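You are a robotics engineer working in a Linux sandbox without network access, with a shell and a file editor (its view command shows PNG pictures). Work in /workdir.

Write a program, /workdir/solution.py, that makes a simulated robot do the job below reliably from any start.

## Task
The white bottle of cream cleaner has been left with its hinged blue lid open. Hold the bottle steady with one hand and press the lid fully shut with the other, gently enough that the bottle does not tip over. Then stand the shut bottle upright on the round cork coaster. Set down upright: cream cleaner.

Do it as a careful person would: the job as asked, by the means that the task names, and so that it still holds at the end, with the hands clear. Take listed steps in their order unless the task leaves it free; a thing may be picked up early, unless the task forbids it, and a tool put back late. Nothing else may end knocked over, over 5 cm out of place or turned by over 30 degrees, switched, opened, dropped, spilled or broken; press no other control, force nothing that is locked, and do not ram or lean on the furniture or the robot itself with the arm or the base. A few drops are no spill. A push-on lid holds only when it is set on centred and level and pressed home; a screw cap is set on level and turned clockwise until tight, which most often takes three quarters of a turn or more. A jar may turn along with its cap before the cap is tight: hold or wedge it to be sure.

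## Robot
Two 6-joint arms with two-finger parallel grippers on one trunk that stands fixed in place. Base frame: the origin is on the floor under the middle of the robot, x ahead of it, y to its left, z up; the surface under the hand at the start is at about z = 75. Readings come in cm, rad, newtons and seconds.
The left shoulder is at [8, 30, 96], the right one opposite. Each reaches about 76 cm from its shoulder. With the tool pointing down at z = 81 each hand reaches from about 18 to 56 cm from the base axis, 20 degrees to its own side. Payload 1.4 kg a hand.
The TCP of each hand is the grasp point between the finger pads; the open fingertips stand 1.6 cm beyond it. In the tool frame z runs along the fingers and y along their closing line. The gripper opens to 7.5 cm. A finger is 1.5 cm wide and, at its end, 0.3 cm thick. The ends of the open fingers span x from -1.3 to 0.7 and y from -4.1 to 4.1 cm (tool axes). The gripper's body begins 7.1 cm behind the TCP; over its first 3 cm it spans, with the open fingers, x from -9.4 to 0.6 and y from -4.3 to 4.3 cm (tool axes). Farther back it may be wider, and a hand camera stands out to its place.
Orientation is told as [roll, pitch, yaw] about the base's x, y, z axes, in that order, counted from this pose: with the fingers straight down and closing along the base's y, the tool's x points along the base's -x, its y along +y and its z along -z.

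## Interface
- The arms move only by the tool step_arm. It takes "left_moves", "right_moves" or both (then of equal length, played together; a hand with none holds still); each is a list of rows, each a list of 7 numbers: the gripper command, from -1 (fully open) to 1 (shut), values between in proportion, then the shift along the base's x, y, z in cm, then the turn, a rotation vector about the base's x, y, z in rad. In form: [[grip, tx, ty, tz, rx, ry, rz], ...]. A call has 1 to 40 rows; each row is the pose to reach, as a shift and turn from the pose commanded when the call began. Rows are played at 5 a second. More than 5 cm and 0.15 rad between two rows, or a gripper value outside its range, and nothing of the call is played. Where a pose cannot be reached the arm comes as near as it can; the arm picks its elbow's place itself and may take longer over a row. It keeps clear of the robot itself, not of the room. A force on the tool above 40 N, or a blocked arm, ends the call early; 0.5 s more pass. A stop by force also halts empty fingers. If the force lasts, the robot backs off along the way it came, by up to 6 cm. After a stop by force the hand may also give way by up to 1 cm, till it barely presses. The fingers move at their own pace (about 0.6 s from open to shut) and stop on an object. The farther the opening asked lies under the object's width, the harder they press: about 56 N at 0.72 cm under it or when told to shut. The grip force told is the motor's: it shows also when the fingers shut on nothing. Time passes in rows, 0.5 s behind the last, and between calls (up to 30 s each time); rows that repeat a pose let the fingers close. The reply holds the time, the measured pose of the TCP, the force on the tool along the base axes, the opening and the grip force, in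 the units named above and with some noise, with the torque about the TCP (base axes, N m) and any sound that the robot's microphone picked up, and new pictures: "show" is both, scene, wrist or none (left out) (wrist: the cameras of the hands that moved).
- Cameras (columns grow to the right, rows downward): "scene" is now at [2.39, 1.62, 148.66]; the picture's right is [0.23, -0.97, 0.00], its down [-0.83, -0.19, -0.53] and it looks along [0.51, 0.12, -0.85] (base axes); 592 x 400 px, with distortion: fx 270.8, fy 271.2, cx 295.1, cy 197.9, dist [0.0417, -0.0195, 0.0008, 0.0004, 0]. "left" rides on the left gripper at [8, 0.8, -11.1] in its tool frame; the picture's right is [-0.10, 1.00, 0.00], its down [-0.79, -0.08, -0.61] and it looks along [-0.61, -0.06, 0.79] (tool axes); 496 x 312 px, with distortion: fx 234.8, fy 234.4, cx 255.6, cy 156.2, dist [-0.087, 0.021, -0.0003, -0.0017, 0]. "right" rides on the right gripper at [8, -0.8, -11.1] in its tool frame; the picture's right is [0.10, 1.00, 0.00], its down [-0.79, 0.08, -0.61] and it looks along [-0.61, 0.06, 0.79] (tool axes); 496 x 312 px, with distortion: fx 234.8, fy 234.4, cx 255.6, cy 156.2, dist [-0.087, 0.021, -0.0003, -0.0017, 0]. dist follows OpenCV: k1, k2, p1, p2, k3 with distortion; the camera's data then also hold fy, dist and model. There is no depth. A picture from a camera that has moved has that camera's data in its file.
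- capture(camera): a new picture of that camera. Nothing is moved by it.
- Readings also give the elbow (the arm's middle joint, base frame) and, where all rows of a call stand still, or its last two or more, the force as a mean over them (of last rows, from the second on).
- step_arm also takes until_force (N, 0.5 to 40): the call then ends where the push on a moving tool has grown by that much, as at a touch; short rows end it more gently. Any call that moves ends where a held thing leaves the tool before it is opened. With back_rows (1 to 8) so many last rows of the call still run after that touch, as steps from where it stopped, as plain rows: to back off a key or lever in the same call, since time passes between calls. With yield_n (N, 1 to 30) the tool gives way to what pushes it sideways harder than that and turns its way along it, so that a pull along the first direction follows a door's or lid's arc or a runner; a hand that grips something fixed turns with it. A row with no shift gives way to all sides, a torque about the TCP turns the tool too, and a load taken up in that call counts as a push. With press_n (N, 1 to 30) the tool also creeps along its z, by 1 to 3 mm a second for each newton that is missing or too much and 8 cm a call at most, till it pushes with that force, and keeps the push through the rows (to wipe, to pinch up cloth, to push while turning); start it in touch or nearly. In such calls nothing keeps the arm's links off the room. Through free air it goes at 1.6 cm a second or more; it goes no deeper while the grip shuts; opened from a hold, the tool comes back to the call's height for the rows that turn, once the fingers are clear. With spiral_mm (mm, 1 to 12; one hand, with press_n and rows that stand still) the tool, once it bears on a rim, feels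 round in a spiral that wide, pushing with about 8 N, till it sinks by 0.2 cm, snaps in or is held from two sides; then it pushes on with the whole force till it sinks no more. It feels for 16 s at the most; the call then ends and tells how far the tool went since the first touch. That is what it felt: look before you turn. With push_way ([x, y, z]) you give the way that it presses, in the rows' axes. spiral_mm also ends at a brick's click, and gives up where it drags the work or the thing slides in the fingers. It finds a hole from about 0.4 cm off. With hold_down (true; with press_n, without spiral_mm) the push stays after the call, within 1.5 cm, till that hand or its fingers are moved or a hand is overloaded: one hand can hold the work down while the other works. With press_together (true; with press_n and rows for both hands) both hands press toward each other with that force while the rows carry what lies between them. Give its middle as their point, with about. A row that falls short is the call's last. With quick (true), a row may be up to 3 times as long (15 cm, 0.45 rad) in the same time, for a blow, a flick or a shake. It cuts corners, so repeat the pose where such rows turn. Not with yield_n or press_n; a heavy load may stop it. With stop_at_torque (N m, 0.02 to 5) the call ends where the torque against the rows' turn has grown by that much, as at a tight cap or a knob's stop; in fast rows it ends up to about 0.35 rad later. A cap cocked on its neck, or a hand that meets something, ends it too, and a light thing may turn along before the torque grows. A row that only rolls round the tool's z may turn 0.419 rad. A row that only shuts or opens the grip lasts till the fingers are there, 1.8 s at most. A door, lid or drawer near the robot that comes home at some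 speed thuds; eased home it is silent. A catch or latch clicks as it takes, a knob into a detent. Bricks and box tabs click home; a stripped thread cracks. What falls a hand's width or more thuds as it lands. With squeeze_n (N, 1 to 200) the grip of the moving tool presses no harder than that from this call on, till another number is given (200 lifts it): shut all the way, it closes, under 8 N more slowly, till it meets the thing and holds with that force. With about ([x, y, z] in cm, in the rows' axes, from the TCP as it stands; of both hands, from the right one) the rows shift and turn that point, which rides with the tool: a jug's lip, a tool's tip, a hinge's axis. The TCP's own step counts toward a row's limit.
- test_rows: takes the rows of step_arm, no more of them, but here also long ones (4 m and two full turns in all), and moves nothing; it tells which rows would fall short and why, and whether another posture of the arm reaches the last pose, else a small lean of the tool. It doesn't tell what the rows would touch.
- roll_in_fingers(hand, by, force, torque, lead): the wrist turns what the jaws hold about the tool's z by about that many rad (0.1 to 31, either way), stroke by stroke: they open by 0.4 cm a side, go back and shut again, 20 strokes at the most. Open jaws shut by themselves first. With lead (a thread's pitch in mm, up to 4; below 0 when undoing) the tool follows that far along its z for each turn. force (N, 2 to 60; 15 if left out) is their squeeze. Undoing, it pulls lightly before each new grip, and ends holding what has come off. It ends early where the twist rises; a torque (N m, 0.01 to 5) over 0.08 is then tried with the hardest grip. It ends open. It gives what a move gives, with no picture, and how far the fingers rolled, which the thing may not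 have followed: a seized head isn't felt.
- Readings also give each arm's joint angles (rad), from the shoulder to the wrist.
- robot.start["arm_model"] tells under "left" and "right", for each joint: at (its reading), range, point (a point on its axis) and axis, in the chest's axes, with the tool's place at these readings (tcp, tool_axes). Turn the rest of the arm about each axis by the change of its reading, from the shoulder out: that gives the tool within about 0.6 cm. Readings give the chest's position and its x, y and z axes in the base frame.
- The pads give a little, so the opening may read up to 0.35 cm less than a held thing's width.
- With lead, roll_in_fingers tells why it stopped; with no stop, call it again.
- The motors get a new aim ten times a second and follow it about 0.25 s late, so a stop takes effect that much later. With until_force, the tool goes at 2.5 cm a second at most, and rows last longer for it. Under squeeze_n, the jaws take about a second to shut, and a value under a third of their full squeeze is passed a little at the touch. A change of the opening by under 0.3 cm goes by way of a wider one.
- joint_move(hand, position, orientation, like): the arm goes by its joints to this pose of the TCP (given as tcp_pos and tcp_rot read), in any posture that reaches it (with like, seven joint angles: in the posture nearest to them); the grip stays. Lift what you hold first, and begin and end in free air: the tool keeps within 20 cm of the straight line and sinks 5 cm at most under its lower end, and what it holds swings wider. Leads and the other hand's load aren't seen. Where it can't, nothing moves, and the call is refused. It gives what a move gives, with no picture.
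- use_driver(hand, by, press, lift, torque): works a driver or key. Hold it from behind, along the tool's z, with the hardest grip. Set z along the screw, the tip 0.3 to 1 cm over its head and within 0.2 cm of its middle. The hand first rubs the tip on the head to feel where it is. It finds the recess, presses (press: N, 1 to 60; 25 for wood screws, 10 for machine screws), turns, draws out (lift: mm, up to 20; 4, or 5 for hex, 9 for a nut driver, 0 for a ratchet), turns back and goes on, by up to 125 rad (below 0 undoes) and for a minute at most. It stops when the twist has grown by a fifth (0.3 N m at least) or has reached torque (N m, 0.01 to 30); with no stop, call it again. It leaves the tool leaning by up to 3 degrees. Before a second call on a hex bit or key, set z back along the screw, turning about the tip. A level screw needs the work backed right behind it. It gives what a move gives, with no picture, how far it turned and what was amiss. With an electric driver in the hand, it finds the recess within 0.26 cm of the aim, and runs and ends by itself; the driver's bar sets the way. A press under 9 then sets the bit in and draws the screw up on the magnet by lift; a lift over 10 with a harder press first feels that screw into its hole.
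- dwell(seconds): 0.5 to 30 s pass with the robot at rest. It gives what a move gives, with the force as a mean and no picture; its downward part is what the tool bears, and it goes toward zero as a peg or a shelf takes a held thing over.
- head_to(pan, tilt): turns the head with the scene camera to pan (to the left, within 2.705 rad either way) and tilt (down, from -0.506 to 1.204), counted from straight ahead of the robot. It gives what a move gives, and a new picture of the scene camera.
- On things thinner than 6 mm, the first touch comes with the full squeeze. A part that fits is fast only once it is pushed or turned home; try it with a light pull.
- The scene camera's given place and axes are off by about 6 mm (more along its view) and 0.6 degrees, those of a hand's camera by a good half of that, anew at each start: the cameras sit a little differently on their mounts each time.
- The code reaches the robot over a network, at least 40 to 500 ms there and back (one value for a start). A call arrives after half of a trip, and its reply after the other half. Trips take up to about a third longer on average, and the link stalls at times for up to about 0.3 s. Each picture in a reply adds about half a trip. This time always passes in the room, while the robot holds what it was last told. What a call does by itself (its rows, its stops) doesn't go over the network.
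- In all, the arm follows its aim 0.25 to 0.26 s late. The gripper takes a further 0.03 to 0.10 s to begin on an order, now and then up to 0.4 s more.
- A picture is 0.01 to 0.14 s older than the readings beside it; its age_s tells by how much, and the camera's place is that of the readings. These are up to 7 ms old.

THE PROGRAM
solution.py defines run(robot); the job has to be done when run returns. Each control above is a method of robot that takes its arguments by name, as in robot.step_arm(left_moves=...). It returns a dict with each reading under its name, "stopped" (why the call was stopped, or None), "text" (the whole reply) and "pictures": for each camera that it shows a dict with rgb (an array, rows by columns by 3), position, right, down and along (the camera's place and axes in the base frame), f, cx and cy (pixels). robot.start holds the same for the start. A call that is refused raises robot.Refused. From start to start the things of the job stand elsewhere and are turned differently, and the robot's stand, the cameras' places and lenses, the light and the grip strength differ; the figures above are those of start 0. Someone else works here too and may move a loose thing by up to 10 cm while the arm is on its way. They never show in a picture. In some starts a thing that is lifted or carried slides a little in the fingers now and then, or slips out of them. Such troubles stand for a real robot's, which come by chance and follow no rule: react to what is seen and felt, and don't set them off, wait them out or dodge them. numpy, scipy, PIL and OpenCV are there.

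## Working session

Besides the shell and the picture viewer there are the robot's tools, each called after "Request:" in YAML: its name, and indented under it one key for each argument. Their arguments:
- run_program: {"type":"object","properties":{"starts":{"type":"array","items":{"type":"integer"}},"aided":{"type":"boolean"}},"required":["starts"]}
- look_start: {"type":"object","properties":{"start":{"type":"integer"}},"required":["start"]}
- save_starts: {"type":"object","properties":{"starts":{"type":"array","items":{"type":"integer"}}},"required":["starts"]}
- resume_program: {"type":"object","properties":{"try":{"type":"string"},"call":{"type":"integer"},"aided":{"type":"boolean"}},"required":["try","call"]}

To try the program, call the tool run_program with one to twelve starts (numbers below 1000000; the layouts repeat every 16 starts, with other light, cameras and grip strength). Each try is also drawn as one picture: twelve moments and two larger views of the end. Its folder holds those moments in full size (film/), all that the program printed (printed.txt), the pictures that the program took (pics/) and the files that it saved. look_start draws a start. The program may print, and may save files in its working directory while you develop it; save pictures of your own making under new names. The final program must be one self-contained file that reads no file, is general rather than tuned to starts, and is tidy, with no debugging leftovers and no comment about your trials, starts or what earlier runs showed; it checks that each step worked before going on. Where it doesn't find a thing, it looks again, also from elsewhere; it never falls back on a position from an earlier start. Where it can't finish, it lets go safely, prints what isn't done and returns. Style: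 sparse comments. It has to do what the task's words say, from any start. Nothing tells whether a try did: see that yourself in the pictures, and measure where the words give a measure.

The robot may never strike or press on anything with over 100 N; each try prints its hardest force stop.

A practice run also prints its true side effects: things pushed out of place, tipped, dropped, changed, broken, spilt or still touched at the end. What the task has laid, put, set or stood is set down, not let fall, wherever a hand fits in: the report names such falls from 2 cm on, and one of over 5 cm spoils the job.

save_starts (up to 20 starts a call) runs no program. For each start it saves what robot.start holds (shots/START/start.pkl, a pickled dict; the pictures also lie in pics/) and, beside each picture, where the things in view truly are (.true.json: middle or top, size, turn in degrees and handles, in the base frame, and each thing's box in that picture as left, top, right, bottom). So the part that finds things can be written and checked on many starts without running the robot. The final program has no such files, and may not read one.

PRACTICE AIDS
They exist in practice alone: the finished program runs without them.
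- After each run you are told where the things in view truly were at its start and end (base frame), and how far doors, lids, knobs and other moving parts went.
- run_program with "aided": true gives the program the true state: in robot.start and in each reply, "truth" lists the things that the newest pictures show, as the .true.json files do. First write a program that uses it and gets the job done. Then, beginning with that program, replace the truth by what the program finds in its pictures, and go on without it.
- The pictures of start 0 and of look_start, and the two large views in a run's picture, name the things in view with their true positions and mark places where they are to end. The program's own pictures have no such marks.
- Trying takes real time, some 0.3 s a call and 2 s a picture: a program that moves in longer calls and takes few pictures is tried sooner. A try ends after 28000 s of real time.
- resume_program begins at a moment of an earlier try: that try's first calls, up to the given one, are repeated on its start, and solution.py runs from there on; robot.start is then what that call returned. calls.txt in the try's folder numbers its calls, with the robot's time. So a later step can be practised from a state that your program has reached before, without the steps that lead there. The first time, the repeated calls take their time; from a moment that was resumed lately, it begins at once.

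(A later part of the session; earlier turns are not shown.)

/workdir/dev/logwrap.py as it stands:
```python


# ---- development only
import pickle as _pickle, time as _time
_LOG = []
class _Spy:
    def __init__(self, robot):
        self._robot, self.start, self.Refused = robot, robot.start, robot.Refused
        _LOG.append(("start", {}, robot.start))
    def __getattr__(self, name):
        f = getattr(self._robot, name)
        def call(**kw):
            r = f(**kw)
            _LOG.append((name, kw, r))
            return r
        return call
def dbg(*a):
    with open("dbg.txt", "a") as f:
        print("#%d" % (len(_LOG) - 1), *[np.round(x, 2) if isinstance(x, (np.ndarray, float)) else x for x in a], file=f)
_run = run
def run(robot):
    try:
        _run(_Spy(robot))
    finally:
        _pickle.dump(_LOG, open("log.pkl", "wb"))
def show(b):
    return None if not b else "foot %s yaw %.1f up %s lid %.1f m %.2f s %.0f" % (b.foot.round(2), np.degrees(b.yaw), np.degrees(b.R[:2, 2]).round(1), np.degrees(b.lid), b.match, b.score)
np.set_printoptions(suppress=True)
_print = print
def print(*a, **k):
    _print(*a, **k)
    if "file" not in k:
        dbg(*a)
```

```bash
cd /workdir && ls && ls dev && wc -l dev/p*.py && cat dev/build.sh && cat dev/p0_head.py dev/p2_arm.py
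```

```text
__pycache__
dbg.txt
dev
pics
runs
shots
solution.py
start0
summ.py
build.sh
colors.py
exp2.py
explore1.py
kin.py
lib.py
logwrap.py
mkx.py
p0_head.py
p1_vision.py
p2_arm.py
p2_arm_old.py
p3_job.py
p3_job_021.py
p3_job_old.py
reach.py
shapefit.py
shapefit2.py
sheet.py
sumup.py
t1.py
t2.py
t_blk.py
t_coast.py
t_false.py
t_fr2.py
t_fric.py
t_lean.py
t_moved.py
t_off.py
t_plan.py
t_plan2.py
t_plan3.py
t_plan4.py
t_plumb.py
t_press.py
t_refit.py
t_scene.py
t_shift.py
t_view.py
tr.py
unwrap.py
views.pkl
views2.pkl
x.py
    86 dev/p0_head.py
   316 dev/p1_vision.py
   193 dev/p2_arm.py
   172 dev/p2_arm_old.py
   496 dev/p3_job.py
   466 dev/p3_job_021.py
   407 dev/p3_job_old.py
  2136 total
cd /workdir; cat dev/p0_head.py dev/p1_vision.py dev/p2_arm.py dev/p3_job.py dev/logwrap.py > solution.py; python3 -m py_compile solution.py
"""Hold the cream cleaner, press its lid shut, and stand it on the cork coaster.

Lengths are in cm, angles in rad. A hand's true pose differs from its readings, so
each hand is steered by what its own camera sees, in the frame of its own readings.
"""
import itertools
from collections import namedtuple
from dataclasses import dataclass, replace

import cv2
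import numpy as np
from scipy.spatial.transform import Rotation as Rot

deg = np.radians
UP = np.array([0.0, 0.0, 1.0])
DOWN_POSE = np.diag([-1.0, 1.0, -1.0])
TABLE = 75.0
COASTER_RADIUS, COASTER_HEIGHT = 5.0, 0.6

# The bottle's frame: origin under its middle, x along its width, y toward the hinge.
# Body sections: height, half width, half thickness, squareness.
BODY = np.array([[0.0, 3.7, 2.0, 2.75], [0.6, 4.0, 2.3, 2.75], [14.2, 4.0, 2.3, 2.75],
                 [15.5, 3.73, 2.16, 2.5], [17.0, 2.79, 1.92, 2.25], [18.5, 1.82, 1.82, 2.0]])
CAP_RADIUS = 2.0
COLLAR, LID = (19.1, 20.5), (20.6, 21.5)
HINGE = np.array([0.0, 2.0, 20.7])
# Label patches: face (+1 is the hinge's side), half width, bottom, top, blue inside (+1) or outside.
LABELS = [(-1, 3.75, 2.0, 7.35, 1), (-1, 3.75, 10.55, 13.37, 1),
          (1, 3.49, 2.45, 11.71, 1), (1, 3.2, 2.7, 10.75, -1)]
ON_BODY, ON_LABEL, ON_COLLAR, ON_LID = range(4)


class Failed(Exception):
    """A step of the job could not be done."""


class Slipped(Failed):
    """The bottle is no longer gripped as it was."""


class Blocked(Failed):
    """An arm has stayed too far from its command."""


# ---------------------------------------------------------------- geometry

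def norm(v):
    return float(np.linalg.norm(v))


def apart(a, b):
    """Distance over the table."""
    return norm(a[:2] - b[:2])


def unit(v):
    return v / (np.linalg.norm(v, axis=-1, keepdims=True) + 1e-12)


def turn(vector):
    return Rot.from_rotvec(vector).as_matrix()


def rotvec(R):
    return Rot.from_matrix(R).as_rotvec()


def level(angle):
    return np.stack([np.cos(angle), np.sin(angle), 0 * angle], -1)


def bearing(v):
    return float(np.arctan2(v[1], v[0]))


def wrap(angle):
    return (angle + np.pi) % (2 * np.pi) - np.pi


def tool_axes(heading, dip):
    """Fingers toward `heading` and `dip` under the level, their closing line level."""
    z = np.cos(dip) * level(heading) - np.sin(dip) * UP
    y = level(heading + np.pi / 2)
    return np.column_stack([np.cross(y, z), y, z])


# ---------------------------------------------------------------- arms

# Balls (x, y, z, radius) in the tool's frame that cover the gripper and its camera.
HAND_BALLS = np.array([[-0.3, 0, 0, 1.6], [-2, 0, -3.5, 3.2], [-6.9, 2, -8.2, 3.2], [-6.9, -2, -8.2, 3.2],
                       [-1.9, 2, -8.2, 3.2], [-1.9, -2, -8.2, 3.2], [-4.4, 0, -13, 3.8], [8, 0, -11.1, 2.3]])
FINGERTIP = np.array([0.2, 0.0, 1.6])
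CHEST_PLATE = np.array([[-8.0, -46, 79], [15, 46, 87]])
STIFFNESS = np.array([80, 80, 80, 10, 10, 10]) * 100.0  # of the joints, N cm/rad
FRICTION = np.array([0.004, 0.009, 0.009, 0.005, 0.006, 0.004])  # how far each joint trails its command
FAST, SLOW = 13.0, 5.5
OPEN, SHUT = -1.0, 1.0
Posture = namedtuple("Posture", "angles axes points balls slack")


def between(a, b, share):
    return a[0] + (b[0] - a[0]) * share, turn(rotvec(b[1] @ a[1].T) * share) @ a[1]


def travel(a, b):
    """Length of a move, with turns counted by what they move the wrist."""
    return max(norm(b[0] - a[0]), 25 * norm(rotvec(b[1] @ a[1].T)))


def spaced(poses, gap):
    """Poses about `gap` apart along the way through `poses`, without the first."""
    return [between(a, b, share) for a, b in zip(poses, poses[1:])
            for share in np.linspace(0, 1, 2 + int(travel(a, b) / gap))[1:]]


def gap_between(balls, others):
    distances = np.linalg.norm(balls[:, None, :3] - others[:, :3], axis=2)
    return float((distances - balls[:, 3:] - others[:, 3]).min())


def bottle_balls(bottle):
    heights, radii = [3, 7, 11, 14, 18, 21, 23], [4.4, 4.4, 4.4, 4.2, 3, 3, 3]
    return np.c_[bottle.point(np.outer(heights, UP)), radii]


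class Arm:
    """Closed-form kinematics of one arm, sized from the robot's arm model."""

    def __init__(self, start, side):
        model = start["arm_model"][side]
        joints = [i for i, axis in enumerate(model["axis"]) if any(axis)]
        chest, origin = np.array(start["chest axes"]), np.array(start["chest position"])
        point, axis = np.array(model["point"])[joints] @ chest + origin, np.array(model["axis"])[joints] @ chest
        tcp, R = np.array(model["tcp"]) @ chest + origin, (np.array(model["tool_axes"]) @ chest).T
        wrist = point[5] + axis[5] * ((point[4] - point[5]) @ axis[5])
        self.wrist = R.T @ (wrist - tcp)
        self.base, self.lead = np.r_[point[0, :2], point[1, 2]], norm((point[1] - point[0])[:2])
        self.upper, self.fore, self.link = (norm(b - a) for a, b in zip(point[1:4], (point[2], point[3], wrist)))
        angles, axes, *_ = self.fold(tcp, R)
        self.sense = np.sign((axes * axis).sum(1))
        self.rest, self.at, self.limits = angles, np.array(model["at"])[joints], np.array(model["range"])[joints]

    def fold(self, pos, R):
        wrist, z = pos + R @ self.wrist, R[:, 2]
        azimuth = bearing(wrist - self.base)
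        ahead, across = level(azimuth), level(azimuth + np.pi / 2)
        link = unit(z - (z @ across) * across)
        shoulder, knuckle = self.base + self.lead * ahead, wrist - self.link * link

        def pitch(v):
            return np.arctan2(-v[2], v @ ahead)

        span = norm(knuckle - shoulder)
        rise = np.arccos(np.clip((self.upper ** 2 + span ** 2 - self.fore ** 2) / (2 * self.upper * span), -1, 1))
        upper = pitch(knuckle - shoulder) - rise
        elbow = shoulder + self.upper * (np.cos(upper) * ahead - np.sin(upper) * UP)
        fore, normal = pitch(knuckle - elbow), np.cross(link, across)
        side = np.cross(normal, z)
        angles = np.array([azimuth, upper, fore - upper, pitch(link) - fore, np.arcsin(np.clip(z @ across, -1, 1)),
                           np.arctan2(np.cross(side, R[:, 1]) @ z, side @ R[:, 1])])
        centres = np.r_[np.linspace(shoulder, elbow, 5)[1:], np.linspace(elbow, knuckle, 5)[1:], [wrist, wrist + 5 * normal]]
        balls = np.r_[np.c_[centres, np.full(len(centres), 4.4)], np.c_[pos + HAND_BALLS[:, :3] @ R.T, HAND_BALLS[:, 3]]]
        return Posture(angles, np.array([UP, across, across, across, normal, z]),
                       np.array([self.base, shoulder, elbow, knuckle, wrist, wrist]), balls, self.upper + self.fore - span)

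    def balls(self, pose):
        return self.fold(*pose).balls

    def turns(self, a, b):
        return wrap(self.fold(*b).angles - self.fold(*a).angles)

    def sag(self, pose):
        """How far each joint must lead to bear one newton at the TCP."""
        posture = self.fold(*pose)
        return np.cross(posture.axes, pose[0] - posture.points)[:, 2] / STIFFNESS

    def bent(self, pose, turns):
        posture, (pos, R) = self.fold(*pose), pose
        for point, axis, angle in zip(posture.points[::-1], posture.axes[::-1], turns[::-1]):
            S = turn(axis * angle)
            pos, R = point + S @ (pos - point), S @ R
        return pos, R

    def room(self, poses, obstacles=None):
        """The least room to spare at these poses; 3 degrees to a joint's limit count as 1 cm."""
        least = np.inf
        for pose in poses:
            angles, _, _, balls, slack = self.fold(*pose)
            q = self.at + self.sense * wrap(angles - self.rest)
            joints = np.minimum(q - self.limits[:, 0], self.limits[:, 1] - q).min() / deg(3)
            plate = np.linalg.norm(balls[:, :3] - np.clip(balls[:, :3], *CHEST_PLATE), axis=1) - balls[:, 3]
            least = min(least, joints, 0.7 * slack, plate[3:].min(), (balls[:, 2] - balls[:, 3]).min() - TABLE,
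                        np.inf if obstacles is None else gap_between(balls, obstacles))
        return least


class Hand:
    """One gripper: its readings, its camera and its moves."""

    def __init__(self, job, side):
        self.job, self.side, self.grip = job, side, OPEN
        self.outward = 1 if side == "left" else -1
        self.arm = Arm(job.robot.start, side)
        self.home = np.array([36.0, 33 * self.outward, TABLE + 25]), tool_axes(0.0, deg(45))
        self.load, self.drag = 0.0, np.zeros(6)
        self.aim = self.pose

    def read(self, name):
        return self.job.state[f"{self.side}_{name}"]

    @property
    def pose(self):
        return np.array(self.read("tcp_pos")), Rot.from_euler("xyz", self.read("tcp_rot")).as_matrix() @ DOWN_POSE

    @property
    def balls(self):
        return self.arm.balls(self.pose)

    def look(self):
        return View(self.job.robot.capture(camera=self.side)["pictures"][self.side], on_hand=True)

    def command(self, pose):
        """What to command so that the soft joints come to rest at `pose`."""
        return self.arm.bent(pose, self.drag + self.load * self.arm.sag(pose))

    def strain(self):
        """The upward force that the hand exerts, from how far its joints trail."""
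        sag = self.arm.sag(self.pose)
        return float((self.arm.turns(self.pose, self.aim) - self.drag) @ sag / (sag @ sag))

    def send(self, rows, **options):
        self.job.state = self.job.robot.step_arm(**{f"{self.side}_moves": rows}, **options)
        stop = self.job.state["stopped"]
        if stop:
            self.load, self.aim = 0.0, self.pose
            kind = Slipped if "left the tool" in stop else Blocked if "blocked" in stop else Failed
            raise kind(f"the {self.side} arm was {stop}")

    def play(self, aims):
        aims = spaced([self.aim, *aims], 3.6)
        for part in (aims[k:k + 40] for k in range(0, len(aims), 40)):
            here, here_R = self.aim
            self.send([[self.grip, *map(float, np.r_[pos - here, rotvec(R @ here_R.T)])] for pos, R in part])
            self.aim = part[-1]

    def move(self, poses, speed, loads=None, touching=False):
        """Go through `poses` at about `speed` cm/s in one call, bearing `loads` there."""
        poses, loads = [self.pose, *poses], [self.load, *(loads or [self.load] * len(poses))]
        marks = np.cumsum([0] + [travel(a, b) + 1e-6 for a, b in zip(poses, poses[1:])])
        marks += 0.7 * np.cumsum(np.abs(np.diff(loads, prepend=loads[0])))
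        t = np.linspace(0, 1, 1 + int(min(5 * marks[-1] / speed + 2, 38)))[1:]
        aims, last = [], poses[0]
        for mark in marks[-1] * (0.4 * t + 0.6 * t * t * (3 - 2 * t)):
            k = min(np.searchsorted(marks, mark), len(marks) - 1)
            pose = between(poses[k - 1], poses[k], (mark - marks[k - 1]) / (marks[k] - marks[k - 1]))
            self.drag = np.clip(self.drag + 2 * self.arm.turns(last, pose), -FRICTION, FRICTION)
            self.load, last = np.interp(mark, marks, loads), pose
            aims.append(self.command(pose))
        self.play(aims)
        dbg(self.side, "move err", self.pose[0] - poses[-1][0], np.degrees(rotvec(self.pose[1] @ poses[-1][1].T)), "load", float(self.load), self.strain(), "lead", norm(self.aim[0] - self.pose[0]), self.job.state.get("heard"))
        self.load = self.strain() if loads[-1] else 0.0
        if not touching:
            self.aim = self.command(self.pose)

    def relax(self):
        """Stop pulling at what the hand holds."""
        self.load = self.strain()
        self.move([self.pose], 3.0, [0.0])

    def go_home(self):
        """Rise over the bottle's top, as far as the arm allows, and go aside."""
        pos, R = self.pose
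        if travel(self.pose, self.home) > 3:
            ways = [[(np.r_[pos[:2], max(pos[2], TABLE + height)], R), self.home] for height in (27, 24.5, 22)]
            self.move(next((way for way in ways if self.arm.room(spaced([self.pose, *way], 5)) > 1), ways[-1]), FAST)

    def set_grip(self, grip, rows=4, **options):
        values, self.grip = np.linspace(self.grip, grip, rows + 1)[1:], grip
        self.send([[float(value)] + [0.0] * 6 for value in [*values, grip]], **options)
```

```bash
cd /workdir && cat dev/p3_job.py
```

```text
# ---------------------------------------------------------------- the job

GRIP = 1 - 2 * 4.1 / 7.5  # firm on the body, yet too wide to catch the cap should the bottle slip
LID_SHUT = deg(5)
PRESS_AT = -0.7  # the bottle's y at which the lid is pressed
WEIGHT = 6.6  # of the full bottle, N
CARRY_HEIGHT, LEG = 2.5, 5.5
MOST_SAG = 8.3  # an arm that rests much farther under its command counts as blocked
# Ways to the bottle's narrow side, as stations of: distance before its axis, height, dip of the fingers.
HOLD = (0.0, 12.0, deg(15))
APPROACHES = [[(15, 19, deg(28)), (8, 15.5, deg(20)), HOLD],
              [(11, 21, deg(33)), (7, 17, deg(24)), HOLD],
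              [(8, 24, deg(40)), (6, 19.5, deg(28)), HOLD]]


def station(bottle, end, back, height, dip):
    """A hand's pose before one narrow side of the bottle; `end` is +1 for fingers along its x."""
    return bottle.point([-end * back, 0, height]), bottle.R @ tool_axes(0.0 if end > 0 else np.pi, dip)


def upright(foot, yaw, lid=0.0):
    return Bottle(np.array(foot, float), turn(yaw * UP), lid)


def ground(foot, coaster):
    """Height over the table of what the bottle stands on there."""
    return COASTER_HEIGHT if apart(foot, coaster) < COASTER_RADIUS + BODY[0, 2] else 0.0


def carried(pose, bottle, foot, swing):
    """The holder's pose that puts the bottle's foot at `foot`, turned by `swing` about the vertical."""
    S = turn(swing * UP)
    return foot + S @ (pose[0] - bottle.foot), S @ pose[1]


def fingertip_at(point, R):
    return point - R @ FINGERTIP, R


def lid_sweep(lid):
    """The fingertip's way in the bottle's frame: from behind the open lid over to its top."""
    def about_hinge(angle, radius):
        return HINGE + radius * np.array([0, -np.cos(angle), np.sin(angle)])
    arc = [about_hinge(angle, 2.9) for angle in np.arange(lid + deg(25), deg(55), -deg(15))]
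    return [about_hinge(min(lid + deg(55), deg(175)), 4.2), *arc, np.array([0, PRESS_AT, LID[1] + 1.3])]


def press_stations(bottle, R):
    """Where the pressing hand looks at the lid from, and its way from there to behind the lid."""
    start, before = lid_sweep(bottle.lid)[0], -7 * level(bearing(R[:, 2]))
    points = (bottle.point(25 * UP) + before, bottle.point(28 * UP) + 0.6 * before,
              bottle.point([0, start[1], 28]), bottle.point(start))
    return [fingertip_at(point, R) for point in points]


def plan_press(hand, bottle, holder_balls):
    """Room and orientation of the pressing hand: clear of the holder, steep, and with the lid in sight."""
    plans, obstacles = [], np.r_[holder_balls, bottle_balls(bottle)]
    for heading, dip in itertools.product(deg(np.arange(-10, 121, 10)) * -hand.outward, deg([48, 38, 28])):
        R = tool_axes(heading, dip)
        poses = press_stations(bottle, R) + [fingertip_at(bottle.point([0, PRESS_AT, LID[1]]), R)]
        room = hand.arm.room(poses, holder_balls) + 1
        if room > 0:
            room = min(room, hand.arm.room(spaced([hand.pose, poses[0]], 8), obstacles) + 1)
        camera = poses[0][0] + R @ HAND_BALLS[-1, :3]
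        clear = gap_between(holder_balls, np.c_[np.linspace(bottle.point(20 * UP), camera, 12), np.zeros(12)])
        hinge_ahead = bottle.R[:, 1] @ level(heading)
        awkward = 0.6 * abs(hinge_ahead) + 0.5 * max(hinge_ahead, 0)
        plans.append((min(room, 3.5) + 0.4 * min(clear, 2.4) + 1.5 * dip - awkward, room, R))
    return max(plans, key=lambda p: p[0])[1:]


class Job:
    def __init__(self, robot):
        self.robot, self.state = robot, robot.start
        self.eye = np.array(robot.start["pictures"]["scene"]["position"], float)
        self.hands = [Hand(self, "left"), Hand(self, "right")]
        self.coaster = None  # as the scene camera has it
        self.lid_done = self.placed = False
        self.holder, self.end, self.way = None, 1, APPROACHES[0]
        self.presser_way = []
        self.most_shift, self.most_sag = 5.0, MOST_SAG
        self.in_hand = self.width = None  # the gripped bottle in the holder's tool frame, and the opening
        # In the frame of the holder's readings:
        self.seen = None  # the bottle at the last look
        self.stood = None  # the bottle and the hand's pose when it took hold
        self.floor = TABLE
        self.scene_shift = np.zeros(3)  # what to add to a place seen by the scene camera

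    def other(self, hand):
        return self.hands[hand is self.hands[0]]

    # ---- looking

    def scene(self, at):
        sight = at - self.eye
        tilt = min(np.arctan2(-sight[2], norm(sight[:2])), 1.2)
        self.state = self.robot.head_to(pan=bearing(at), tilt=float(tilt))
        return View(self.state["pictures"]["scene"], on_hand=False)

    def survey(self):
        """Find bottle and coaster in one picture, from other angles and with the arms aside if need be."""
        missing = "no standing bottle is to be seen"
        for aside in (0, 10):
            if aside:
                for hand in self.hands:
                    hand.move([(hand.home[0] + aside * np.array([-0.6, hand.outward, 0.5]), hand.home[1])], FAST)
            for x, y in ((48, 4), (60, 25), (60, -25)):
                view = self.scene(np.array([x, y, TABLE + 5]))
                bottle, coaster = find_bottle(view), find_coaster(view)
                dbg("survey", show(bottle), coaster)
                if bottle is None:
                    continue
                missing = "the coaster isn't to be seen"
                if coaster is None:
                    coaster = find_coaster(view, bottle.foot, 10)
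                if coaster is not None:
                    self.coaster, middle = coaster, bottle.point(12 * UP)
                    shift = view.at_height(view.project(middle), middle[2] + ground(bottle.foot, coaster)) - middle
                    return replace(bottle, foot=bottle.foot + shift)
        raise Failed(missing)

    # ---- taking hold

    def plan_hold(self, bottle):
        """The hand, the bottle's end and the way there that leave the most room."""
        plans = []
        for hand, end, way in itertools.product(self.hands, (1, -1), APPROACHES):
            poses = [station(bottle, end, *stop) for stop in way]
            other = self.other(hand).balls
            room = min(hand.arm.room(spaced([hand.pose, poses[0]], 6), np.r_[other, bottle_balls(bottle)]) + 1,
                       hand.arm.room(spaced(poses, 5), other))
            if room > 0.5 and not self.lid_done:
                room = min(room, plan_press(self.other(hand), bottle, hand.arm.balls(poses[-1]))[0])
            if room > 0.5:
                delivers = self.plan_carry(hand, poses[-1], bottle, end, self.coaster)[0] > 0.5
                inward = -hand.outward * poses[-1][1][1, 2]
                plans.append((min(room, 4) + 2 * delivers + 0.5 * inward - 0.7 * APPROACHES.index(way), hand, end, way))
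        if not plans:
            raise Failed("no hand can get at the bottle")
        return max(plans, key=lambda p: p[0])[1:]

    def first_sight(self, view, bottle):
        """The bottle in a hand's picture; from its narrow side, the hinge's side and the lid's angle show best."""
        lids = [0.0] if self.lid_done else deg([0, 40, 80, 120])
        seen = best_fit(track_bottle(view, upright(bottle.foot + 0.5 * UP, bottle.yaw + flip, lid), 40, Doubt(), 0.5)
                        for flip, lid in itertools.product((0, np.pi), lids))
        dbg("first", show(seen))
        if seen is None or apart(seen.point(19 * UP), bottle.foot) > self.most_shift:
            self.most_shift += 1
            raise Failed("the bottle isn't where it was")
        return seen

    def take_hold(self, bottle):
        hand, end, self.way = self.plan_hold(bottle)
        dbg("plan", hand.side, end, APPROACHES.index(self.way))
        hand.move([station(bottle, end, *self.way[0])], FAST)
        self.seen, self.holder = self.first_sight(hand.look(), bottle), hand
        self.end = end if self.seen.R[:, 0] @ bottle.R[:, 0] > 0 else -end
        for stop, slack, least in zip(self.way[1:], (2.5, 1), (0.5, 0.35)):
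            for _ in range(3):
                hand.move([station(self.seen, self.end, *stop)], SLOW)
                self.see_again(14, Doubt(deg(1.5), deg(2), 0.4, deg(5)), least)
                (pos, R), (aim, aim_R) = hand.pose, station(self.seen, self.end, *stop)
                miss, skew = self.seen.R.T @ (pos - aim), norm(rotvec(R @ aim_R.T))
                dbg("at", stop[0], show(self.seen), "miss", miss, np.degrees(skew))
                if (np.abs(miss) < slack * np.array([0.6, 0.25, 0.9])).all() and skew < slack * deg(1.8):
                    break
        if abs(miss[1]) > 0.7 or norm(miss) > 1.5:
            raise Failed("the hand can't be centred on the bottle")
        self.stood, self.floor = (self.seen, hand.pose), self.seen.foot[2] - (bottle.foot[2] - TABLE)
        self.scene_shift = self.seen.point(HOLD[1] * UP) - bottle.point(HOLD[1] * UP)
        self.close_grip()

    def see_again(self, reach, doubt, least):
        seen = track_bottle(self.holder.look(), self.seen, reach, doubt, least)
        if seen is None:
            raise Failed("the bottle isn't where it was")
        self.seen = seen

    def close_grip(self):
        self.holder.set_grip(GRIP, rows=7, squeeze_n=35)
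        self.width = self.holder.read("gripper_width")
        if not 4.3 < self.width < 5.1:
            raise Failed("the fingers have missed the bottle")
        self.note_grip(self.seen)
        self.check_grip()

    def note_grip(self, seen):
        pos, R = self.holder.pose
        self.seen, self.in_hand = seen, replace(seen, foot=R.T @ (seen.foot - pos), R=R.T @ seen.R)

    def held(self):
        """Where the holder's readings put the gripped bottle."""
        pos, R = self.holder.pose
        return replace(self.in_hand, foot=pos + R @ self.in_hand.foot, R=R @ self.in_hand.R)

    def check_grip(self, rise=0.0):
        """Make sure that the bottle is still gripped, and see how it sits; without its weight, the hand rises."""
        dbg("width", self.holder.read("gripper_width"), self.holder.read("finger_force"), "rise", rise)
        if abs(self.holder.read("gripper_width") - self.width) > 0.17 or rise > 2.5:
            self.in_hand = None
            raise Slipped("the bottle has slipped")
        seen = track_bottle(self.holder.look(), self.held(), 24, Doubt(deg(2), deg(2), 1.0, deg(1)))
        dbg("grip", show(seen), seen and seen.R.T @ (self.holder.pose[0] - seen.foot))
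        self.note_grip(seen or self.held())

    # ---- shutting the lid

    def shut_lid(self, bottle):
        hand = self.other(self.holder)
        # The holder has seen the bottle last and knows its turn and lid best; the scene camera knows its height.
        lid = upright(bottle.foot + self.scene_shift * [0.5, 0.5, 0] + 0.5 * UP, self.seen.yaw, self.seen.lid)
        _, R = plan_press(hand, lid, self.holder.arm.balls(station(lid, self.end, *HOLD)))
        dbg("press plan", _, np.degrees(bearing(R[:, 2])), np.degrees(np.arcsin(-R[2, 2])))

        def see(expected, reach, doubt, angles):
            view = hand.look()
            seen = best_fit(track_bottle(view, replace(expected, lid=angle), reach, doubt, 0.25) for angle in angles)
            dbg("lid", show(seen), seen and seen.R.T @ (hand.pose[0] + hand.pose[1] @ FINGERTIP - seen.foot))
            return seen

        self.presser_way = [hand.pose]
        hand.move(press_stations(lid, R)[:1], FAST)
        self.presser_way.append(hand.pose)
        lid = see(lid, 40, Doubt(lid=deg(4)), [lid.lid])
        if lid is None:
            raise Failed("the lid isn't to be seen from the pressing hand")
        hand.grip = SHUT
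        untouched, touched = (Doubt(deg(1.5), deg(1.5), 0.4, deg(swing)) for swing in (4, 15))
        for _ in range(3):
            self.check_grip()
            stations = press_stations(lid, R)
            self.presser_way[2:] = stations[1:2]
            hand.move(stations[1:], SLOW)
            lid = see(lid, 14, untouched, [lid.lid]) or lid
            hand.move([fingertip_at(lid.point(point), R) for point in lid_sweep(lid.lid)], 3.0)
            lid = see(lid, 10, touched, [min(lid.lid, deg(25))]) or lid
            clicked = self.press(hand, lid, R)
            hand.move([fingertip_at(lid.point([0, PRESS_AT, 24]), R), stations[0]], SLOW)
            seen = see(lid, 14, touched, deg([0, 20, 50, 80]))
            dbg("after", clicked, show(seen))
            lid = seen or lid
            self.lid_done = lid.lid < (2.5 if clicked else 1) * LID_SHUT if seen else clicked
            if self.lid_done:
                break
        self.presser_way[1:] = []
        self.clear_presser()
        if not self.lid_done:
            raise Failed("the lid doesn't stay shut")
        self.in_hand.lid = 0.0

    def press(self, hand, lid, R):
        """Press straight down in short steps till the catch has clicked and the lid bears the finger."""
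        hand.move([fingertip_at(lid.point([0, PRESS_AT, LID[1] + 0.9]), R)], 2.0, touching=True)
        clicked, trailing = False, np.clip(hand.pose[0][2] - hand.aim[0][2], -0.7, 0.7)
        for _ in range(12):
            clicked |= "click" in str(self.state.get("heard"))
            lag = hand.pose[0][2] - hand.aim[0][2] - trailing
            dbg("press", lid.R.T @ (hand.pose[0] + hand.pose[1] @ FINGERTIP - lid.foot), lag, hand.read("ft_force"), self.state.get("heard"))
            if lag > (0.6 if clicked else 2.0):
                break
            hand.play([(hand.aim[0] - depth * UP, hand.aim[1]) for depth in (0.2, 0.4)])
        return clicked

    def clear_presser(self):
        if self.presser_way:
            way, self.presser_way = self.presser_way[::-1], []
            self.other(self.holder).grip = OPEN
            self.other(self.holder).move(way, FAST)

    # ---- carrying

    def plan_carry(self, hand, pose, bottle, end, goal):
        """Room and turn of the best carry to `goal`: within reach, and not hiding the coaster."""
        other, plans = self.other(hand).balls, []
        foot = np.r_[goal[:2], bottle.foot[2] + COASTER_HEIGHT]
        sight = np.c_[np.linspace(foot - 3 * level(bearing(foot)), self.eye, 25), np.full(25, 2.0)]
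        for swing in deg(np.arange(-100, 101, 10)):
            last = carried(pose, bottle, foot, swing)
            out = station(upright(foot, bottle.yaw + swing), end, *APPROACHES[0][1])
            room = hand.arm.room([last, out, hand.arm.bent(last, (WEIGHT + 2) * hand.arm.sag(last))], other)
            if room > 0:
                room = min(room, hand.arm.room(spaced([pose, last], 8), other) + 1)
            clear = gap_between(hand.arm.balls(last), sight)
            plans.append((2 * min(room, 3) + 0.6 * min(clear, 2) - abs(swing), room, swing))
        return max(plans)[1:]

    def plumb(self, pose):
        """The true vertical as the holder's readings have it at `pose`; they err in pitch and in the wrist's roll."""
        bottle, first = self.stood
        then, now = (np.cross(self.holder.arm.fold(*p).axes[[3, 5]], UP) for p in (first, pose))
        errors = np.linalg.solve(then @ then.T + 0.03 * np.eye(2), then @ bottle.R[:, 2])
        return unit(bottle.R[:, 2] + errors @ (now - then))

    def plumbed(self, bottle, foot):
        return replace(bottle, foot=foot, R=turn(np.cross(bottle.R[:, 2], self.plumb(self.holder.pose))) @ bottle.R)

    def hovering(self, foot, swing):
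        """The holder's pose that has the bottle upright, just over `foot` and turned by `swing`."""
        foot = np.r_[foot[:2], self.floor + CARRY_HEIGHT]
        pos, R = carried(self.holder.pose, self.held(), foot, swing)
        S = turn(np.cross(R @ self.in_hand.R[:, 2], self.plumb((pos, R))))
        return foot + S @ (pos - foot), S @ R

    def clearance(self):
        """Height of the held bottle's lowest edge over the table."""
        held = self.held()
        return held.foot[2] - self.floor - BODY[0, 1] * norm(held.R[:, 2] - self.plumb(self.holder.pose))

    def sight_coaster(self):
        """The coaster's place in the holder's frame, from a picture that also shows the held bottle."""
        held = self.held()
        foot = held.foot - self.scene_shift
        foot[2] = TABLE + (self.clearance() - 0.5 if self.holder.load else ground(foot, self.coaster))
        view = self.scene((foot + self.coaster) / 2 + 8 * UP)
        bottle = track_bottle(view, upright(foot, held.yaw), 18, Doubt(deg(2), deg(4), 0.2, deg(1)))
        if bottle and bottle.score > 20:
            self.scene_shift = held.foot - bottle.foot
        for search in ((self.coaster,), (), (self.coaster, 11)):
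            coaster = find_coaster(view, *search)
            if coaster is not None:
                self.coaster = coaster
                break
        dbg("sight", show(bottle), coaster, "expected", foot)
        return self.coaster + self.scene_shift

    def can_pause(self, pose):
        """Whether the loaded arm may rest here; friction adds to its sag, and so does what its readings miss."""
        arm = self.holder.arm
        return 1.3 * norm(arm.bent(pose, WEIGHT * arm.sag(pose))[0] - pose[0]) + self.floor - TABLE < self.most_sag

    def carry(self, way, stand_on=None):
        """Take the bottle along `way`; it ends in the air, or standing `stand_on` over the table."""
        hand, load = self.holder, self.holder.load or WEIGHT
        way = way if hand.load else [hand.pose, *way]
        loads = [load] * len(way)
        if stand_on is not None:
            way += 2 * [(way[-1][0] + (stand_on - CARRY_HEIGHT) * UP, way[-1][1])]
            loads += [load, 0.0]
        gripped, self.in_hand = self.in_hand, None
        try:
            hand.move(way, 4.0, loads, touching=stand_on is not None)
        except Blocked:
            # The stop has reset the command to the pose in the air, so the bottle has sunk onto the table.
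            hand.aim, self.most_sag = way[-1], -np.inf
            dbg("Trouble: blocked")
        rise = hand.pose[0][2] - way[-1][0][2]
        if not hand.load or rise > 2.5:
            hand.relax()
        self.in_hand = gripped
        self.check_grip(rise)
        dbg("clearance", self.clearance())

    def carry_leg(self, goal):
        """Lift the bottle, or take it a leg nearer to `goal`; where the arm can't rest in the air, it sets it down."""
        hand, held = self.holder, self.held()
        slid = -self.in_hand.foot @ self.in_hand.R[:, 2] > HOLD[1] + 2.3
        if slid and not hand.load:
            raise Slipped("the bottle has slid too far in the fingers")
        distance = apart(goal, held.foot)
        room, swing = self.plan_carry(hand, hand.pose, held, self.end, goal) if distance > 3 else (1, 0.0)
        dbg("carry plan", room, np.degrees(swing), distance)
        if room < 0.3:
            raise Failed(f"the coaster is out of the {hand.side} hand's reach")
        share = 1 / (1 + int(max(distance / LEG, abs(swing) / deg(25))))
        # No leg ends with the bottle's edge at the coaster's rim, where it would push the coaster away.
        rim = COASTER_RADIUS + norm(level(bearing(goal - held.foot) - held.yaw)[:2] * BODY[1, 1:3])
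        if abs(distance * (1 - share) - rim) < 2:
            share = 1 - (rim + 2 if distance > rim + 3 else rim - 2) / distance
        foot = held.foot + share * (goal - held.foot)
        way = [self.hovering(foot, share * swing)]
        if not hand.load or self.clearance() < COASTER_HEIGHT + 1.1:
            way.insert(0, self.hovering(held.foot, 0.0))
        if self.can_pause(way[0]) and not slid and not (hand.load and distance < 2):
            self.carry(way[:1])
        else:
            self.carry(way, stand_on=ground(foot, goal))

    def deliver(self):
        """Carry the bottle low and in short legs, till it is seen standing in the coaster's middle."""
        hand, tolerance, goal = self.holder, 0.6, None
        self.check_grip()
        for _ in range(40):
            try:
                if self.in_hand is None:
                    self.regrip()
                if not hand.load or apart(goal, self.held().foot) < 2:
                    goal = self.sight_coaster()
                miss = apart(goal, self.held().foot)
                dbg("miss", miss, float(hand.load))
                if not hand.load and miss < 2:
                    if miss < tolerance:
                        return
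                    tolerance += 0.3
                self.carry_leg(goal)
            except Slipped as trouble:
                print("Taking a new grip:", trouble)
                self.in_hand = None
        raise Failed("the bottle doesn't come to stand in the coaster's middle")

    # ---- letting go

    def find_slipped(self):
        """The bottle with its top between the fingers, and its foot anywhere on the way from where it last was."""
        (pos, R), view, fits = self.holder.pose, self.holder.look(), []
        plumb = self.plumb((pos, R))
        last, under = np.r_[self.seen.foot[:2], self.floor], pos - (pos[2] - self.floor) * plumb
        for foot in np.linspace(last, under, 2 + int(1.2 * apart(last, under))):
            z = unit(pos - foot)
            y = unit(np.cross(z, self.end * R[:, 2]))
            guess = Bottle(foot + BODY[0, 2] * norm(z - plumb) * UP, np.column_stack([np.cross(y, z), y, z]), 0.0)
            fits.append(track_bottle(view, guess, 40, Doubt(deg(5), deg(4), 1.0, deg(1)), 0.25))
        return best_fit(fits), self.plumbed(guess, under)

    def right_slipped(self):
        """A bottle that has slipped may lean on the fingers: bring its top back over its foot."""
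        hand = self.holder
        for _ in range(4):
            seen, assumed = self.find_slipped()
            dbg("slipped", show(seen), np.degrees(self.plumb(hand.pose)[:2]))
            self.seen = self.plumbed(seen, np.r_[seen.foot[:2], self.floor]) if seen else assumed
            if not seen or norm(seen.R[:, 2] - self.seen.R[:, 2]) < deg(3.5):
                return
            pos, R = hand.pose
            hand.move([(self.seen.point(seen.R.T @ (pos - seen.foot)), R)], 2.5)

    def let_go(self):
        hand = self.holder
        if self.in_hand and hand.load:
            foot = self.held().foot
            self.carry([self.hovering(foot, 0.0)], stand_on=ground(foot - self.scene_shift, self.coaster))
        if self.in_hand:
            self.seen, self.in_hand = self.plumbed(self.held(), self.held().foot), None
        else:
            hand.relax()
            self.right_slipped()
        hand.set_grip(OPEN, rows=8)

    def regrip(self):
        """Take the bottle anew where it stands; the open fingers stay round it, so that it can't topple."""
        self.let_go()
        for _ in range(2):
            self.see_again(40, Doubt(deg(3), deg(3), 0.7, deg(1)), 0.3)
            dbg("regrip", show(self.seen), np.degrees(self.plumb(self.holder.pose)[:2]))
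            self.holder.move([station(self.plumbed(self.seen, self.seen.foot), self.end, *HOLD)], 3.0)
        self.close_grip()

    def withdraw(self):
        """From wherever the job stands: set the bottle down, let go of it and take both hands home."""
        hand = self.holder
        if hand:
            self.clear_presser()
            if hand.grip != OPEN:
                self.let_go()
            seen = track_bottle(hand.look(), self.seen, 40, Doubt(deg(3), deg(3), 0.7, deg(1))) or self.seen
            dbg("released", show(seen))
            back, _, height = seen.R.T @ (hand.pose[0] - seen.foot) * [-self.end, 1, 1]
            way = [station(seen, self.end, b, max(h, height), dip) for b, h, dip in self.way[::-1] if b > back + 2]
            if way:
                hand.move(way, SLOW)
            self.holder = None
        for hand in self.hands:
            hand.go_home()

    def attempt(self):
        """One round of the job; True when there was nothing left to do."""
        bottle = self.survey()
        self.lid_done = self.lid_done and bottle.lid < deg(30)
        self.placed = apart(bottle.foot, self.coaster) < 1.4
        dbg("off", apart(bottle.foot, self.coaster), bottle.foot - self.coaster)
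        if self.lid_done and self.placed:
            return True
        self.take_hold(bottle)
        if not self.lid_done:
            self.shut_lid(bottle)
        self.deliver()
        return False


def run(robot):
    job = Job(robot)
    for rounds_left in reversed(range(8)):
        try:
            job.withdraw()
            if rounds_left and job.attempt():
                print("Done: the lid is shut and the bottle stands on the coaster.")
                return
        except (Failed, robot.Refused) as trouble:
            print("Trouble:", trouble)
    if not job.lid_done:
        print("Not done: the lid isn't shut.")
    if not job.placed:
        print("Not done: the bottle wasn't seen standing on the coaster.")
```

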